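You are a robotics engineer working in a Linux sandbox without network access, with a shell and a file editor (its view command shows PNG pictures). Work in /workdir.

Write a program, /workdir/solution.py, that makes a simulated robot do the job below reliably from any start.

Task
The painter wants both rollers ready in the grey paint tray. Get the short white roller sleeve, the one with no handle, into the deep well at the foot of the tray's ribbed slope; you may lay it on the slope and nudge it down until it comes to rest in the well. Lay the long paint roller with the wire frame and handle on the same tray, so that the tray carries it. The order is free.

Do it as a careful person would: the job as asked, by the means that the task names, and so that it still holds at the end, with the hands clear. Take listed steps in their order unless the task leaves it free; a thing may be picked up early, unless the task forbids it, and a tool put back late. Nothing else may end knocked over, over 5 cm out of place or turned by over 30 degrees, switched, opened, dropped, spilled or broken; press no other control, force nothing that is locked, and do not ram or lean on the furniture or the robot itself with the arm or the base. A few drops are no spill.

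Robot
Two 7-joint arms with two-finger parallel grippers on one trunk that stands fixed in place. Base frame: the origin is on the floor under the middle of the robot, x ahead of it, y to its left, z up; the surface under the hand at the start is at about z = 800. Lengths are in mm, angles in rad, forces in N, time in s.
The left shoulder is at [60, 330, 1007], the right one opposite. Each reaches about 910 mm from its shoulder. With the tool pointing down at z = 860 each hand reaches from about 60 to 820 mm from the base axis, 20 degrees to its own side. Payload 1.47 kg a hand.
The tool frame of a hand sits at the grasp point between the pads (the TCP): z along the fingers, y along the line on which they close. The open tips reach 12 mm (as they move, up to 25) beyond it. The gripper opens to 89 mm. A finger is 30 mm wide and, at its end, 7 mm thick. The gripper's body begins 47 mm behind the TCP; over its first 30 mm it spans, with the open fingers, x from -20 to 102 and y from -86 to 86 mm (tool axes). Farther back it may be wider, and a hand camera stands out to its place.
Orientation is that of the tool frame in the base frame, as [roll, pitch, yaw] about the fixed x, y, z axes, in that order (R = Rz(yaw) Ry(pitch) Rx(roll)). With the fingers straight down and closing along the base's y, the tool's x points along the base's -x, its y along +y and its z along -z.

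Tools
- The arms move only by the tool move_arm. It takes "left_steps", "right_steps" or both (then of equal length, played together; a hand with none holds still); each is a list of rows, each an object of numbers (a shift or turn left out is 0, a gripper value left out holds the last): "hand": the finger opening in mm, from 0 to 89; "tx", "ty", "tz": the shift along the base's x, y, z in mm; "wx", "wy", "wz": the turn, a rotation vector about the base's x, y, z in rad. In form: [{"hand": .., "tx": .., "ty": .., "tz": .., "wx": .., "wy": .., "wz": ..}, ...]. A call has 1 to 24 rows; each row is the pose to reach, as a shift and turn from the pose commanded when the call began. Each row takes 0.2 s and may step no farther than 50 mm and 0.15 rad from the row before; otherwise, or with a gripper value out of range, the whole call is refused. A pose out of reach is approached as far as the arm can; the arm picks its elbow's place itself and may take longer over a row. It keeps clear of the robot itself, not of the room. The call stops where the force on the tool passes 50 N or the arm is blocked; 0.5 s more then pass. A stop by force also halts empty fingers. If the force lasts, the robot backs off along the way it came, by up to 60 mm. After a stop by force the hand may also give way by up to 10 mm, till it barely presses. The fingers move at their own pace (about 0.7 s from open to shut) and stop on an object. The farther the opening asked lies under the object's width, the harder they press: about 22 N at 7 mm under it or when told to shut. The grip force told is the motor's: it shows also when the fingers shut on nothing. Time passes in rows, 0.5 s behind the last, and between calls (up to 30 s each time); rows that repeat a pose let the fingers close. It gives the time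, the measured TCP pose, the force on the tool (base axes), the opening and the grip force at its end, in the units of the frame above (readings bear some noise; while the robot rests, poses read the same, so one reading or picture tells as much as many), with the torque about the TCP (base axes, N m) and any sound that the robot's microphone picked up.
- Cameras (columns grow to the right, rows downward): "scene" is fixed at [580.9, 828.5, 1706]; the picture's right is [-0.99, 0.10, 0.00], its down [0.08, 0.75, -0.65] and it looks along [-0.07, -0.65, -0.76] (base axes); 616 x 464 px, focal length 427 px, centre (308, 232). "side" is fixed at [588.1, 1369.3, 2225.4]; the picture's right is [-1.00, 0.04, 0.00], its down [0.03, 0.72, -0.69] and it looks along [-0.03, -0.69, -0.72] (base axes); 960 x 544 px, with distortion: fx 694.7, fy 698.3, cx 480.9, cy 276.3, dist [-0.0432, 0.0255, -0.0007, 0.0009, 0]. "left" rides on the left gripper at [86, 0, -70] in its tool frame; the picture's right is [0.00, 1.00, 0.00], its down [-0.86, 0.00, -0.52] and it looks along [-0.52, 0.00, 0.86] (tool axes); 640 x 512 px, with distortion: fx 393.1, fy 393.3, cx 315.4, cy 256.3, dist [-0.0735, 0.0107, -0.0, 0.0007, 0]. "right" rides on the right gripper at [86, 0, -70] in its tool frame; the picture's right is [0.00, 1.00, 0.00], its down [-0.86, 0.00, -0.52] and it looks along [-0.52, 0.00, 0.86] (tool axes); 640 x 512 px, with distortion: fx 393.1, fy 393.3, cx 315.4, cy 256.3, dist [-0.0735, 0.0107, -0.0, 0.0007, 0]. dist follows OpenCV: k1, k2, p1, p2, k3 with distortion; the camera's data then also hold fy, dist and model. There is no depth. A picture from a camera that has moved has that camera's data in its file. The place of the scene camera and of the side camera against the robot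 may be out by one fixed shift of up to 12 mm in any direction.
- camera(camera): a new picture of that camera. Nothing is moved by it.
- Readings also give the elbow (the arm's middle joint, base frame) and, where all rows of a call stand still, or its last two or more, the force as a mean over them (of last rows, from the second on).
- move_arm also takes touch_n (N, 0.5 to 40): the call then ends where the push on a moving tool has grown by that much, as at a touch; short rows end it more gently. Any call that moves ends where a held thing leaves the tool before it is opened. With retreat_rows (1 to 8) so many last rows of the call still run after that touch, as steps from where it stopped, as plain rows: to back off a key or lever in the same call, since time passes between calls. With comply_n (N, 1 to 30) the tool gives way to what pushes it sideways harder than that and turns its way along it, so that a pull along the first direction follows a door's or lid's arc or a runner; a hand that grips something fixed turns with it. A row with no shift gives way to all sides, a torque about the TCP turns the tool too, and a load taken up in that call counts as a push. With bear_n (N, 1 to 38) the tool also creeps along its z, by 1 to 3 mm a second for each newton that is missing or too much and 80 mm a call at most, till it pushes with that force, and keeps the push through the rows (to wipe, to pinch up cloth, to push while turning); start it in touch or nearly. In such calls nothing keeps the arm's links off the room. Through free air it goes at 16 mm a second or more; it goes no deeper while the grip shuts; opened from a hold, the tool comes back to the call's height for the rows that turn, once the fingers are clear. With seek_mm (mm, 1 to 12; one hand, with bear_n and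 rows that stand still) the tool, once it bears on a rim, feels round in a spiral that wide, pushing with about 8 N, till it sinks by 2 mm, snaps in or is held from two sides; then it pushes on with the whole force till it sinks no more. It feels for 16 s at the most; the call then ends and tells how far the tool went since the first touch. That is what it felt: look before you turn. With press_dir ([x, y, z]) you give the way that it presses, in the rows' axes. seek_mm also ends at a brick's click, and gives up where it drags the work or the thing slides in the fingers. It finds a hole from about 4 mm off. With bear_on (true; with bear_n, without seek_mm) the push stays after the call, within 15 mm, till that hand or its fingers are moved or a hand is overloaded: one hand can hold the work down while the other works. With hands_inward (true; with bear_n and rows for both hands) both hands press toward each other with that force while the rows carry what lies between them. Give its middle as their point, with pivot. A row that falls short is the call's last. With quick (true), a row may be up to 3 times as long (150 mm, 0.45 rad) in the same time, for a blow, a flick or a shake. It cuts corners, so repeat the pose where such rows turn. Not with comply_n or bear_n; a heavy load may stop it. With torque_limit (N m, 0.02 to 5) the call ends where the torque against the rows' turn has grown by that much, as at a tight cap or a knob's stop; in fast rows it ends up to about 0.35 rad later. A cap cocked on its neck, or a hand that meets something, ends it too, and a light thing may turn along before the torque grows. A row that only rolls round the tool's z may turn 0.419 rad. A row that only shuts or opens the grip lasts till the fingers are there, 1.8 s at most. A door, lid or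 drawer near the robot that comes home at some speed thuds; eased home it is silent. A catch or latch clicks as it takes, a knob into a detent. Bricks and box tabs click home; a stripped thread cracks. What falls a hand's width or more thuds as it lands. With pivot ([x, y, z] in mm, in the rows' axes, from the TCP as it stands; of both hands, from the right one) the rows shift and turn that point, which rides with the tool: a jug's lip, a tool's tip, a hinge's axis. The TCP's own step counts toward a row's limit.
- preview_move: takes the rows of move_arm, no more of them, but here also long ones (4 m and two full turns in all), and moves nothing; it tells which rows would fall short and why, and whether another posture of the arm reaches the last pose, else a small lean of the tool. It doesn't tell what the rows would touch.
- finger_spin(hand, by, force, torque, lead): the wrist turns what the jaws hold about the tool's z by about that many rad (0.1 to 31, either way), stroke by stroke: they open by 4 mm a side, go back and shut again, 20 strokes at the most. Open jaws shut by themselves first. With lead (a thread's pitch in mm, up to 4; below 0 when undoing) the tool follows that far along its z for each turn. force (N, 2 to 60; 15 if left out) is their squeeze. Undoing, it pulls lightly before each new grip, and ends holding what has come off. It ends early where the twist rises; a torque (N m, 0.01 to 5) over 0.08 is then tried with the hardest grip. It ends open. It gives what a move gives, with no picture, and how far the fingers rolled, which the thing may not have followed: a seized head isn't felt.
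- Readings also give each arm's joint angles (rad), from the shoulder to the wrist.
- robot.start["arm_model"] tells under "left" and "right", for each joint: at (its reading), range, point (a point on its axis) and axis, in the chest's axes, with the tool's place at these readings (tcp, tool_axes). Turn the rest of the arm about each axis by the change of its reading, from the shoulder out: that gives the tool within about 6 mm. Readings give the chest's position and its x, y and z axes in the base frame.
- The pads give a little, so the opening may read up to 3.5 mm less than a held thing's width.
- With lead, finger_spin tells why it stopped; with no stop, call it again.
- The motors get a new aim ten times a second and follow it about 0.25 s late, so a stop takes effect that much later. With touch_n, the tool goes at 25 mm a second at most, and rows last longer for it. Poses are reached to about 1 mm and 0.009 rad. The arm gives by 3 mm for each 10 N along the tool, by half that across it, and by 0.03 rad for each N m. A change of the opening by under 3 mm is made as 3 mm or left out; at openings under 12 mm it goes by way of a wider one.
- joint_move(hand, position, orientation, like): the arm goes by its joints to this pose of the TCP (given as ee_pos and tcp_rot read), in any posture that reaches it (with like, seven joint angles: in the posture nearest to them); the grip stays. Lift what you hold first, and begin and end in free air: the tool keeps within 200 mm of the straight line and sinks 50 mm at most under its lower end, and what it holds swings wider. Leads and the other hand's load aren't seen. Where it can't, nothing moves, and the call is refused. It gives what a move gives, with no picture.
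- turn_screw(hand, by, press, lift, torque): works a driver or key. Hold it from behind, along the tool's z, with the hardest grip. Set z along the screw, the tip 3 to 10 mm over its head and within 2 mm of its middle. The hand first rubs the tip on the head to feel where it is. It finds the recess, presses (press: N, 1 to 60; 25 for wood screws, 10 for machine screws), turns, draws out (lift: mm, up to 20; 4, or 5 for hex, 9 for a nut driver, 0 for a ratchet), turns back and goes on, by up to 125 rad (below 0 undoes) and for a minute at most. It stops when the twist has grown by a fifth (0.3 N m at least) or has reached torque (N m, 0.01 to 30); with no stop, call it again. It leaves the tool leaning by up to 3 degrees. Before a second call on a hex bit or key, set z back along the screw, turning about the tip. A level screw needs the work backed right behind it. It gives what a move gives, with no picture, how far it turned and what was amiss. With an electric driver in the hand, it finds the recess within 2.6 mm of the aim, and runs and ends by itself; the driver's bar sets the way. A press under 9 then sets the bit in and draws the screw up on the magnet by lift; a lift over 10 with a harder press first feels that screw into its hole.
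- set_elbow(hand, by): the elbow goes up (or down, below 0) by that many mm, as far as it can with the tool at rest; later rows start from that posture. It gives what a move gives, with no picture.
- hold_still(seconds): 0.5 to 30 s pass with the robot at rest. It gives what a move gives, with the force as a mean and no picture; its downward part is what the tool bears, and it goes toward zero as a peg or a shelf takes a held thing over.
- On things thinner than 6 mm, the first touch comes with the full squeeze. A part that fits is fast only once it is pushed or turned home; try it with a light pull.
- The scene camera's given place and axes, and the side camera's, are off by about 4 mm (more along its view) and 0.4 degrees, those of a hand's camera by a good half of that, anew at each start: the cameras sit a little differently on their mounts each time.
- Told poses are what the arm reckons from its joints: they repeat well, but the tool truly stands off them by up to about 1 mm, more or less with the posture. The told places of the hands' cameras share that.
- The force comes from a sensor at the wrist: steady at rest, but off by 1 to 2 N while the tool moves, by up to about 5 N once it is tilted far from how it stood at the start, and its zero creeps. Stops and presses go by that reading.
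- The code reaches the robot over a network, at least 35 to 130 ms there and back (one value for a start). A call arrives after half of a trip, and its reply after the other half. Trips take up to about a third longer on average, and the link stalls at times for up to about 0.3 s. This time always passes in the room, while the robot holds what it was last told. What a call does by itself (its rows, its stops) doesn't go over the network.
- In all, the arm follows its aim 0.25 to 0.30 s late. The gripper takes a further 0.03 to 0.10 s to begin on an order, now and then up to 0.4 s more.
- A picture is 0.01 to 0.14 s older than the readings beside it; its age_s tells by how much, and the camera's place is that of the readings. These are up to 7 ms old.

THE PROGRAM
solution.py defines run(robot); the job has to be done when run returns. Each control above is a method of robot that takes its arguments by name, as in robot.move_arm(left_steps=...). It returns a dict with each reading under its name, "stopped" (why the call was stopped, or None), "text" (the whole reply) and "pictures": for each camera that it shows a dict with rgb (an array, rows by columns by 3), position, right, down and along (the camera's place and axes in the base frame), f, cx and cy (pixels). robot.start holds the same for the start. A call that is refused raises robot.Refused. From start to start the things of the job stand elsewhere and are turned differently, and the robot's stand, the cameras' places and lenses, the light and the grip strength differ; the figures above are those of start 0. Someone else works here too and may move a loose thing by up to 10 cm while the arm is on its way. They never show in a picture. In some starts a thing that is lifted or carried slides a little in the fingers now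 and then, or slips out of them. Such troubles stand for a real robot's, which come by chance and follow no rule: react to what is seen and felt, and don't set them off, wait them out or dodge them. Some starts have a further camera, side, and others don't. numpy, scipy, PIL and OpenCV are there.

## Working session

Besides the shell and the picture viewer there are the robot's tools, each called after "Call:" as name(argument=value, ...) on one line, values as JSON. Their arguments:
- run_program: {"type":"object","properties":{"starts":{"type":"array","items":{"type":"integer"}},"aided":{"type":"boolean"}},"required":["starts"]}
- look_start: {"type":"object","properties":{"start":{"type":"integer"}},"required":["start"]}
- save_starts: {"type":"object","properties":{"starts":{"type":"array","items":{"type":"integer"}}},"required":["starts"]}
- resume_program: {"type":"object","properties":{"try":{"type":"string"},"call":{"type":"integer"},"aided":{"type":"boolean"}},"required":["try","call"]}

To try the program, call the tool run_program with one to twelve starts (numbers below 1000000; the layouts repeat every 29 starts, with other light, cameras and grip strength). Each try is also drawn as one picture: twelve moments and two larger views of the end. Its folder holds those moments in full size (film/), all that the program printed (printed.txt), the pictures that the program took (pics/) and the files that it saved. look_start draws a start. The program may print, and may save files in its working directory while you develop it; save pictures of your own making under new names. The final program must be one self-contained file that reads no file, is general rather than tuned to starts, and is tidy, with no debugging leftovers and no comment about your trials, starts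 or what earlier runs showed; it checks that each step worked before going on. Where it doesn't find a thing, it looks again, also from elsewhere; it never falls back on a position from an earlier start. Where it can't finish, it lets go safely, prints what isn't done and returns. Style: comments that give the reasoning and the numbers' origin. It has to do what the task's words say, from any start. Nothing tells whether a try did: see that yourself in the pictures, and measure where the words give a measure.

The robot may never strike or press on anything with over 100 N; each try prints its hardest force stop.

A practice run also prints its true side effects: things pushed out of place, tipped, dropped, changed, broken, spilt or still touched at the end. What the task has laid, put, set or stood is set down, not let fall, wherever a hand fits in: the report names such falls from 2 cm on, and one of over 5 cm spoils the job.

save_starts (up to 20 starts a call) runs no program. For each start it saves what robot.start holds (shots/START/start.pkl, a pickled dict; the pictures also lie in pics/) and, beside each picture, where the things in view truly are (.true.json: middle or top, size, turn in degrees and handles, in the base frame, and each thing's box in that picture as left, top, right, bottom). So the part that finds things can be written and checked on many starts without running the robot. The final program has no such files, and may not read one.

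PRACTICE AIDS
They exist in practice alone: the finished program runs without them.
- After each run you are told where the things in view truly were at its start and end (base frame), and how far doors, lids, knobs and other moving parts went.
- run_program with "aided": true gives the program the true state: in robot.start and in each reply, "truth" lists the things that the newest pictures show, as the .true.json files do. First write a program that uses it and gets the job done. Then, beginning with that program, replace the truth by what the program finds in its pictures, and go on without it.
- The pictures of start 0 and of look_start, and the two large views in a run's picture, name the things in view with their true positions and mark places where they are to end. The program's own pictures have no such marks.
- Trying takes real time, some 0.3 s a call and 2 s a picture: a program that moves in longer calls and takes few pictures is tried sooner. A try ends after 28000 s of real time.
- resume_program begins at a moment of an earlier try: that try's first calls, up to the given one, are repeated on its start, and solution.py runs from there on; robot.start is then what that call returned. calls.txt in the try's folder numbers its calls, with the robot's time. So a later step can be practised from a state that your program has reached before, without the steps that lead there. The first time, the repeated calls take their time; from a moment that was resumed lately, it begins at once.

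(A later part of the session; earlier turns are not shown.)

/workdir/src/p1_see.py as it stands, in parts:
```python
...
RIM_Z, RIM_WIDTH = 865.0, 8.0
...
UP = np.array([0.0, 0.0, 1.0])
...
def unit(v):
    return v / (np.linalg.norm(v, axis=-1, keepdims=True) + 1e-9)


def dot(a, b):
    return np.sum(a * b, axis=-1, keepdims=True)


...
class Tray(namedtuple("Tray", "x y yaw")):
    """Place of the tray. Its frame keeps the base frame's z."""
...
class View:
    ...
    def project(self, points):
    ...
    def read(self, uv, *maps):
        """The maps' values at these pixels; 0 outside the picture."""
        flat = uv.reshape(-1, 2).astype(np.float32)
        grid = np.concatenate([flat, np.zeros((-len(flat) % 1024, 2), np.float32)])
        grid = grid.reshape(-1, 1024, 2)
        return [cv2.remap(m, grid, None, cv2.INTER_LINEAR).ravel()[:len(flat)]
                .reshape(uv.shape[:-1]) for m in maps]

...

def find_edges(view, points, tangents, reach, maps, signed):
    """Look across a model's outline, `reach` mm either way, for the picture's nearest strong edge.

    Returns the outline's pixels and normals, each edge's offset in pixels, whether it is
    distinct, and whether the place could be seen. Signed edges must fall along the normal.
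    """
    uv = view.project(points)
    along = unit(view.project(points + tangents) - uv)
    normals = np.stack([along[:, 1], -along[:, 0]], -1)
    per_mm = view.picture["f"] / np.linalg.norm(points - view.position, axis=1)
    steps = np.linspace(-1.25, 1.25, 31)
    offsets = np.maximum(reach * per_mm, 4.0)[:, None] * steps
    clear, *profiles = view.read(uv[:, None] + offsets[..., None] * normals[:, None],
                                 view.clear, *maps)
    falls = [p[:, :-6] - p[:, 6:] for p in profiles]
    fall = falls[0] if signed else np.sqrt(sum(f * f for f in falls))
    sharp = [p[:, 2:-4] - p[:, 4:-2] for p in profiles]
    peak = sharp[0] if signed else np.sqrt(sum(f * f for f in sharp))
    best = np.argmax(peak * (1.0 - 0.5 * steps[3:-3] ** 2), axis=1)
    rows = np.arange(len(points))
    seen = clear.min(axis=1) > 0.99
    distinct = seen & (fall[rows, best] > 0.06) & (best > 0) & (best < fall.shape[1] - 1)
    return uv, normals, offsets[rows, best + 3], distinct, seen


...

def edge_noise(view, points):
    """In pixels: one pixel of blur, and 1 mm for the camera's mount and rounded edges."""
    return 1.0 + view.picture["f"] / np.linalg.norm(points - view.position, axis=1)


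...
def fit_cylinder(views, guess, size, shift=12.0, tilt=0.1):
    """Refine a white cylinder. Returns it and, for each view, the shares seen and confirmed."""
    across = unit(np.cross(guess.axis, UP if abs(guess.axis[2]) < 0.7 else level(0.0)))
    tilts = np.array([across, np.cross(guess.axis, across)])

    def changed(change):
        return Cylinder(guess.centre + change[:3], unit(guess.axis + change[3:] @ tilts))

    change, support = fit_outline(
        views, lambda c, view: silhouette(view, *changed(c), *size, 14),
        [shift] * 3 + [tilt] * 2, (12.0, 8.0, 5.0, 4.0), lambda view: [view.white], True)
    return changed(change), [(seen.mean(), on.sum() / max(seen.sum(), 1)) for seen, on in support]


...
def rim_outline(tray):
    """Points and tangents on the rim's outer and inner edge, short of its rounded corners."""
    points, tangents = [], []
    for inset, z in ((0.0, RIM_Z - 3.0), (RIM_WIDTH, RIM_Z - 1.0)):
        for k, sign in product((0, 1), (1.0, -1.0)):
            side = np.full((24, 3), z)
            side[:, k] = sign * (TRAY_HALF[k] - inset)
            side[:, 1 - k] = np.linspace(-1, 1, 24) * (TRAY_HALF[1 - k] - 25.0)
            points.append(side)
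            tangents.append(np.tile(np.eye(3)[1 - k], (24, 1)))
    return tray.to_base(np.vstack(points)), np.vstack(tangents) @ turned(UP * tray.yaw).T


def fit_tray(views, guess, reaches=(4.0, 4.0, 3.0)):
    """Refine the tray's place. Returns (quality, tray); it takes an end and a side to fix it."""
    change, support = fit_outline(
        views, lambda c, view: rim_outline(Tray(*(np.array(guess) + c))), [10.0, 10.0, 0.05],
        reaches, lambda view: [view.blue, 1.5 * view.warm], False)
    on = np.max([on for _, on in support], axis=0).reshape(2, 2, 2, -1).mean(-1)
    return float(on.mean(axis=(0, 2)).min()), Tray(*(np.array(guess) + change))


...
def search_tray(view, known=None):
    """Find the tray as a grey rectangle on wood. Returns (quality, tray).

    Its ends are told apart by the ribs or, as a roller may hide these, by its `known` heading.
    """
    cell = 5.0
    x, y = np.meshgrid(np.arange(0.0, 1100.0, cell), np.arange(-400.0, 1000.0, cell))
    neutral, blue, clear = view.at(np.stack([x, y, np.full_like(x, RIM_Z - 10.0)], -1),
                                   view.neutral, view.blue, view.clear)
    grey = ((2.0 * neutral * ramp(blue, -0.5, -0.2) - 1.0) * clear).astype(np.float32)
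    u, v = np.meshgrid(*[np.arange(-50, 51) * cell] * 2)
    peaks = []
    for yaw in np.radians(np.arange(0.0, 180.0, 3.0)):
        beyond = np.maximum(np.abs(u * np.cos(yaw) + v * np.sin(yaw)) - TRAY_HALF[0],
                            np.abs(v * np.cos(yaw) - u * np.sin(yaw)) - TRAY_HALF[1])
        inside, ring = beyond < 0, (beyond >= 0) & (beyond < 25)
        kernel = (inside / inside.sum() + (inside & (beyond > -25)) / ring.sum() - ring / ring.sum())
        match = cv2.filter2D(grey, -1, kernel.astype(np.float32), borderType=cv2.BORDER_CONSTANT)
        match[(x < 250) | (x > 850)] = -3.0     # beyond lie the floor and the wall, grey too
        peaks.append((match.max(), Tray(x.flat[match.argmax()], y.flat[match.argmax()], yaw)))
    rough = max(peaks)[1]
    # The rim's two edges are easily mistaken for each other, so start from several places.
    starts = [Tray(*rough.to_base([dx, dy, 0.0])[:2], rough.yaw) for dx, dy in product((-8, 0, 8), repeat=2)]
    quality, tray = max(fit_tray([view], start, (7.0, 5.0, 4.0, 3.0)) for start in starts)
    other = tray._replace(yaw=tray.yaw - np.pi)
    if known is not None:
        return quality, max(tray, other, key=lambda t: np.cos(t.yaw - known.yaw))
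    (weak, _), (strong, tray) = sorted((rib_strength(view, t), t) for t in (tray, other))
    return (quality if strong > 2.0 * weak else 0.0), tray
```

View /workdir/dev/a.png

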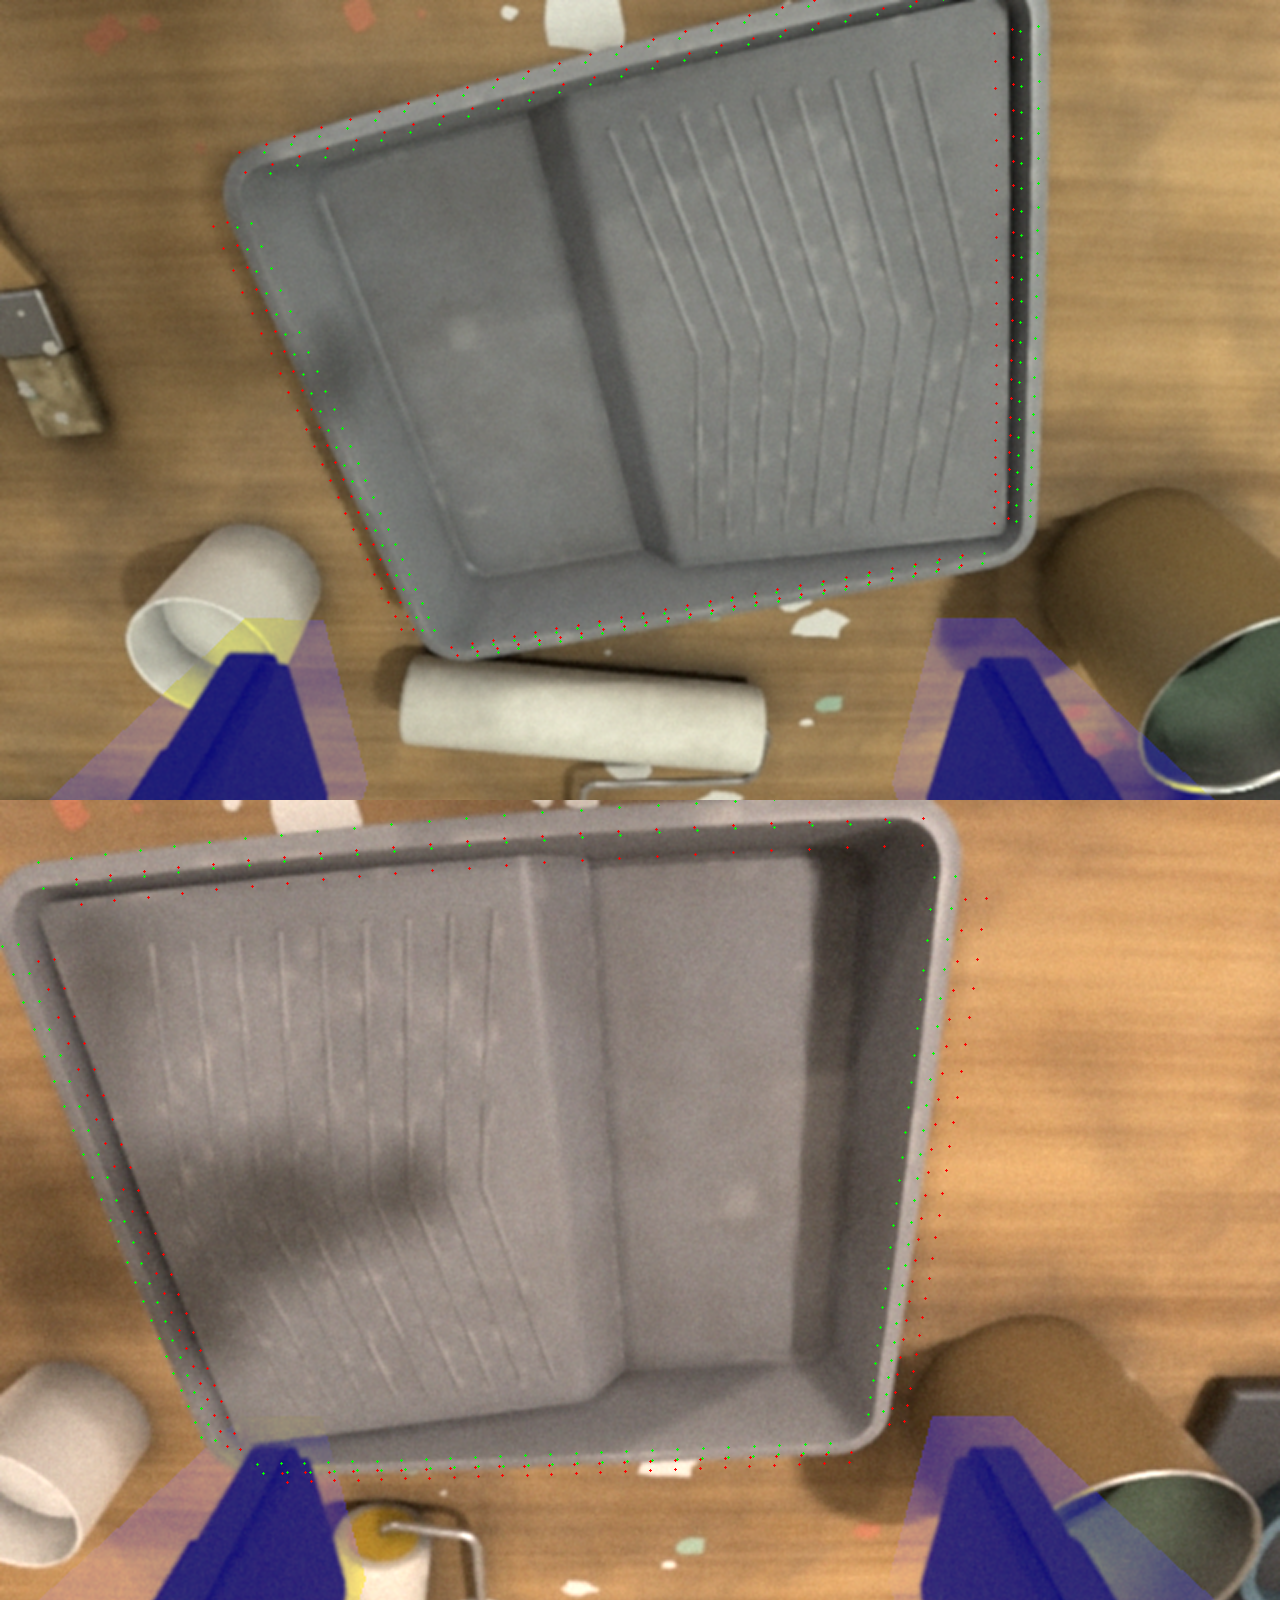

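```bash
cd /workdir; python3 - <<'E'
import re
s=open('src/p1_see.py').read()
a=s.index('def find_edges'); b=s.index('def edge_noise')
s=s[:a]+'''def find_edges(view, points, tangents, reach):
    """Look across a model's outline, `reach` mm either way, for a fall in whiteness.

    Returns the outline's pixels and normals, each edge's offset in pixels, whether it is
    distinct, and whether the place could be seen.
    """
    uv = view.project(points)
    along = unit(view.project(points + tangents) - uv)
    normals = np.stack([along[:, 1], -along[:, 0]], -1)
    per_mm = view.picture["f"] / np.linalg.norm(points - view.position, axis=1)
    steps = np.linspace(-1.25, 1.25, 31)
    offsets = np.maximum(reach * per_mm, 4.0)[:, None] * steps
    clear, white = view.read(uv[:, None] + offsets[..., None] * normals[:, None], view.clear, view.white)
    steepness = white[:, 2:-4] - white[:, 4:-2]
    best = np.argmax(steepness * (1.0 - 0.5 * steps[3:-3] ** 2), axis=1)    # near edges first
    rows = np.arange(len(points))
    seen = clear.min(axis=1) > 0.99
    distinct = seen & (white[rows, best] - white[rows, best + 6] > 0.06) & (0 < best) & (best < 24)
    return uv, normals, offsets[rows, best + 3], distinct, seen


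def fit_outline(views, outline, spread, reaches):
    """Move a model until its outline lies on the pictures' edges (robust Gauss-Newton).

    outline(change, view) gives 3-D points and tangents for a change of the model's parameters;
    `spread` tells how far each is expected to change. Returns the change and, for each view,
    which points were seen and which lie on an edge.
    """
    spread = np.asarray(spread, float)
    change = np.zeros(len(spread))
    for reach in reaches:
        rows, gaps = [np.diag(1.0 / spread)], [-change / spread]
        for view in views:
            points, tangents = outline(change, view)
            uv, normals, offset, distinct, _ = find_edges(view, points, tangents, reach)
            slopes = [dot(view.project(outline(change + d, view)[0]) - uv, normals)[:, 0] / d.sum()
                      for d in np.diag(spread * 1e-3)]
            noise = edge_noise(view, points)[distinct]
            rows.append(np.array(slopes).T[distinct] / noise[:, None])
            gaps.append(offset[distinct] / noise)
        rows, gaps = np.vstack(rows), np.concatenate(gaps)
        weight = np.ones(len(gaps))
        for _ in range(6):
            step = np.linalg.lstsq(rows * weight[:, None], gaps * weight, rcond=None)[0]
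            weight = 1.0 / np.sqrt(1.0 + (rows @ step - gaps) ** 2)
            weight[:len(spread)] = 1.0
        change = change + step
    support = []
    for view in views:
        points, tangents = outline(change, view)
        _, _, offset, distinct, seen = find_edges(view, points, tangents, 5.0)
        support.append((seen, distinct & (np.abs(offset) < 1.5 * edge_noise(view, points))))
    return change, support


'''+s[b:]
s=s.replace("(12.0, 8.0, 5.0, 4.0), lambda view: [view.white], True)","(12.0, 8.0, 5.0, 4.0))")
s=s.replace('''    for inset, z in ((0.0, RIM_Z - 3.0), (RIM_WIDTH, RIM_Z - 1.0)):''','''    for inset, z, way in ((1.0, RIM_Z - 3.0, -1.0), (RIM_WIDTH, RIM_Z - 1.0, 1.0)):''')
s=s.replace('''            tangents.append(np.tile(np.eye(3)[1 - k], (24, 1)))''','''            # The rim is whiter than what lies on either side of it.
            tangents.append(np.tile(way * np.cross(UP, sign * np.eye(3)[k]), (24, 1)))''')
s=s.replace('''    change, support = fit_outline(
        views, lambda c, view: rim_outline(Tray(*(np.array(guess) + c))), [10.0, 10.0, 0.05],
        reaches, lambda view: [view.blue, 1.5 * view.warm], False)''','''    change, support = fit_outline(
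        views, lambda c, view: rim_outline(Tray(*(np.array(guess) + c))), [10.0, 10.0, 0.05], reaches)''')
s=s.replace("reaches=(4.0, 4.0, 3.0)","reaches=(12.0, 8.0, 5.0, 4.0)")
a=s.index("    rough = max(peaks)[1]"); b=s.index("    other = tray._replace")
s=s[:a]+'''    # Seen in part, the tray matches nearly as well crosswise: let its edges decide.
    first = max(peaks)[1]
    second = max(peak for peak in peaks if abs(np.cos(peak[1].yaw - first.yaw)) < 0.5)[1]
    quality, tray = max(fit_tray([view], rough, (25.0, 15.0, 8.0, 5.0, 4.0)) for rough in (first, second))
'''+s[b:]
open('src/p1_see.py','w').write(s)
E
time python3 dev/t4.py | sed 's/rib //g; s/ 0\..s|/|/g'
```

```text
 0 left q0.50   -5.4    1.0   -0.0 21.5/1.2| scene q0.82   -0.3   -3.0   -0.2 8.6/0.7|  S 0.99:12 0.86:52 0.64:806 H 0.98:18 0.69:837
 1 left q0.81   -1.7   -2.6    0.1 18.4/0.9| scene q0.90   -3.1   11.1   -0.5 8.0/0.6|  S 0.85:29 0.77:1120 0.73:486 H 1.00:7 0.57:555
 2 left q0.46   -1.1   -1.1    0.3 12.8/1.1| scene q0.61    4.4   -0.6    0.5 4.3/0.5|  S 0.93:334 0.83:33 0.69:327 H 1.00:15 0.79:679
 3 left q0.47    3.7   -0.5    0.2 18.8/0.8| scene q0.91    4.2   -1.4    0.5 4.9/0.3|  S 0.96:403 0.84:35 0.71:721 H 1.00:14 0.75:374
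 4 left q0.42    1.0   -0.6    0.1 18.9/0.8| scene q0.93   -4.9  -12.4   -0.3 4.7/0.3|  S 0.91:367 0.88:54 0.68:1025 H 1.00:14 0.62:868
 5 left q0.33    3.9   -0.4    0.5 10.3/1.3| scene q0.77   -4.3   -4.7    0.3 7.6/1.0|  S 0.99:20 0.91:267 0.89:50 H 1.00:15 0.68:540
 6 left q0.30    2.7    1.5    0.5 10.0/1.5| scene q0.86   11.9    0.7    0.4 4.7/0.8|  S 0.83:53 0.75:616 0.71:251 H 0.98:22 0.54:422
 7 left q0.44   -0.7    0.2    0.4 16.8/0.8| scene q0.67   -0.6    3.0    0.1 5.0/0.9|  S 1.00:10 0.83:56 0.64:451 H 1.00:21 0.70:427
 8 left q0.41  -32.4   28.4   90.2 1.1/0.4| scene q0.79   10.5    7.3    0.4 4.6/1.0|  S 1.00:325 0.85:31 0.75:789 H 1.00:15 0.75:468
 9 left q0.68    1.2    2.5    0.3 22.2/1.2| scene q0.76   -5.9    5.5   -0.2 7.7/0.5|  S 0.86:38 0.62:328 0.62:308 H 0.98:9 0.73:497
10 left q0.47    4.5    1.1    0.6 14.3/1.5| scene q0.75   -1.2   11.2    0.5 3.5/0.5|  S 0.82:7 0.79:43 0.64:413 H 1.00:13 0.69:65
11 left q0.00   29.2  -33.5   90.3 1.1/0.8| scene q0.85    2.6    3.3    0.2 8.1/1.2|  S 0.96:404 0.85:37 0.61:638 H 1.00:13 0.73:695
12 left q0.49   -1.8   -3.4   -0.5 15.4/0.6| scene q0.74    0.6   -8.1   -0.2 15.2/0.5|  S 1.00:24 0.96:422 0.83:54 H 0.95:16 0.75:214
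13 left q0.39    4.5    1.7   -0.1 11.4/1.0| scene q0.69  -11.2   -8.6    0.3 5.7/0.5|  S 0.93:390 0.71:837 0.70:813 H 0.93:15 0.77:339
14 left q0.34    3.6   -1.6    0.1 10.2/1.0| scene q0.65    0.5   11.6   -0.1 3.6/0.5|  S 0.88:436 0.85:5 0.84:713 H 0.62:589 0.56:406
15 left q0.81   -2.2   -2.4   -0.1 19.3/1.1| scene q0.78    2.0   -1.6   -0.1 5.7/0.5|  S 0.89:66 0.87:46 0.86:506 H 1.00:2 0.84:417
16 left q0.35   -0.3   -3.1   -0.5 12.1/0.7| scene q0.91   -4.3   -1.7   -0.3 10.4/0.8|  S 0.85:45 0.61:556 0.61:573 H 1.00:18 0.61:673
17 left q0.20  -33.3   24.0   90.4 0.5/0.0| scene q0.59   -4.3   -3.9   -0.0 3.6/0.5|  S 1.00:22 0.90:64 0.71:942 H 1.00:16 0.77:428
18 left q0.70   -0.7    0.9   -0.1 18.5/0.9| scene q0.83   -0.1   -3.3    0.2 7.3/0.6|  S 0.89:57 0.84:627 0.84:628 H 0.96:16 0.77:23
19 left q0.31    9.8    3.7    1.0 12.4/0.5| scene q0.86   11.3    6.0    0.3 14.5/0.3|  S 0.86:35 0.64:478 0.59:547 H 0.95:20 0.70:222
20 left q0.71   -2.1   -0.6    0.4 19.4/1.0| scene q0.60   -4.5    3.9   -0.9 5.9/1.3|  S 0.84:501 0.79:892 0.77:578 H 0.96:11 0.75:300
21 left q0.36   -0.6    1.5   -0.4 14.0/1.3| scene q0.54   -5.5    2.1   -0.1 4.2/0.7|  S 0.84:36 0.66:712 0.66:172 H 1.00:12 0.75:493
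22 left q0.30    2.7    2.8    0.0 14.3/0.8| scene q0.74   -4.3  -10.6    0.1 16.1/1.2|  S 0.97:27 0.88:53 0.80:1123 H 0.96:14 0.84:467
23 left q0.36    2.4    2.4    0.4 9.9/1.3| scene q0.76    4.7  -12.8    0.5 8.3/1.4|  S 0.87:78 0.77:521 0.71:496 H 0.98:23 0.73:426
24 left q0.44    0.9   -1.3   -0.3 16.5/1.0| scene q0.92   -5.4   -7.8   -0.3 10.4/0.3|  S 0.89:66 0.66:566 0.61:507 H 1.00:17 0.64:588
25 left q0.41    1.2    2.3   -0.0 12.1/1.4| scene q0.76    2.7   11.0   -0.2 4.8/0.4|  S 0.79:675 0.77:5 0.73:688 H 0.99:11 0.71:293
26 left q0.70   -0.6    1.6    0.1 11.4/0.9| scene q0.72   -0.4   -7.5    0.0 8.9/0.2|  S 0.89:82 0.87:58 0.85:108 H 0.96:20 0.68:880
27 left q0.68   -6.3    2.4   -0.1 7.0/0.7| scene q0.72   -2.1    2.1   -0.1 14.4/1.0|  S 0.89:50 0.79:362 0.70:405 H 0.98:14 0.66:213
28 left q0.71   -3.9    1.9   -0.1 8.9/0.6| scene q0.78    0.2   -7.7    0.3 9.3/0.5|  S 0.98:315 0.82:57 0.73:582 H 1.00:16 0.52:590
29 left q0.49    2.9   -1.3   -0.2 15.0/0.7| scene q0.67   -7.5   -3.8   -0.2 6.6/0.8|  S 0.75:681 0.75:150 0.70:802 H 0.98:17 0.64:469
30 left q0.34  -28.7  -32.9   89.9 1.1/0.4| scene q0.92   -8.9   -2.8    0.1 7.8/0.3|  S 0.99:432 0.89:58 0.66:506 H 1.00:21 0.59:479
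31 left q0.44    2.7   -1.6    0.6 18.5/0.3| scene q0.97  -13.6    4.6    0.2 7.5/0.8|  S 0.88:355 0.88:40 0.70:481 H 1.00:19 0.75:461
32 left q0.48   -1.3    1.2   -0.1 13.3/1.3| scene q0.84    6.6   -4.4   -0.3 3.1/0.4|  S 0.79:658 0.79:647 0.70:487 H 0.89:15 0.71:30
33 left q0.49   -0.2   -1.8   -0.2 15.8/1.3| scene q0.80    2.4    9.5   -0.1 2.7/0.5|  S 0.87:8 0.66:659 0.61:651 H 0.87:6 0.59:335
34 left q0.36   -1.1   -2.7   -0.1 20.3/0.7| scene q0.67  -11.5   39.0    0.6 3.1/0.8|  S 1.00:16 0.78:46 0.68:857 H 0.91:36 0.65:587
35 left q0.32   42.9  -13.8  -89.0 1.4/0.2| scene q0.72    4.2    1.3    0.9 10.9/0.5|  S 0.80:65 0.73:439 0.70:93 H 0.98:11 0.64:325
36 left q0.33   -1.1    1.7    0.4 10.2/0.4| scene q0.78    4.0   -3.9   -0.5 4.6/0.2|  S 0.89:54 0.89:78 0.84:100 H 1.00:10 0.57:338
37 left q0.41   -0.7   -1.0    0.4 13.2/1.4| scene q0.68  -12.1    3.2    0.0 7.4/0.4|  S 0.86:69 0.86:47 0.61:612 H 0.96:19 0.73:444
38 left q0.24   69.6  -35.4  -85.5 2.0/0.5| scene q0.76   -0.6   -1.0    0.3 7.1/0.5|  S 0.73:199 0.66:195 0.59:434 H 0.96:13 0.57:457
39 left q0.23    2.6    0.4    0.4 7.0/0.6| scene q0.43   -0.6    4.7    0.3 5.2/0.7|  S 0.96:5 0.70:606 0.61:551 H 0.98:6 0.62:238
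real	1m54.685s
user	2m1.136s
sys	0m6.393s
```

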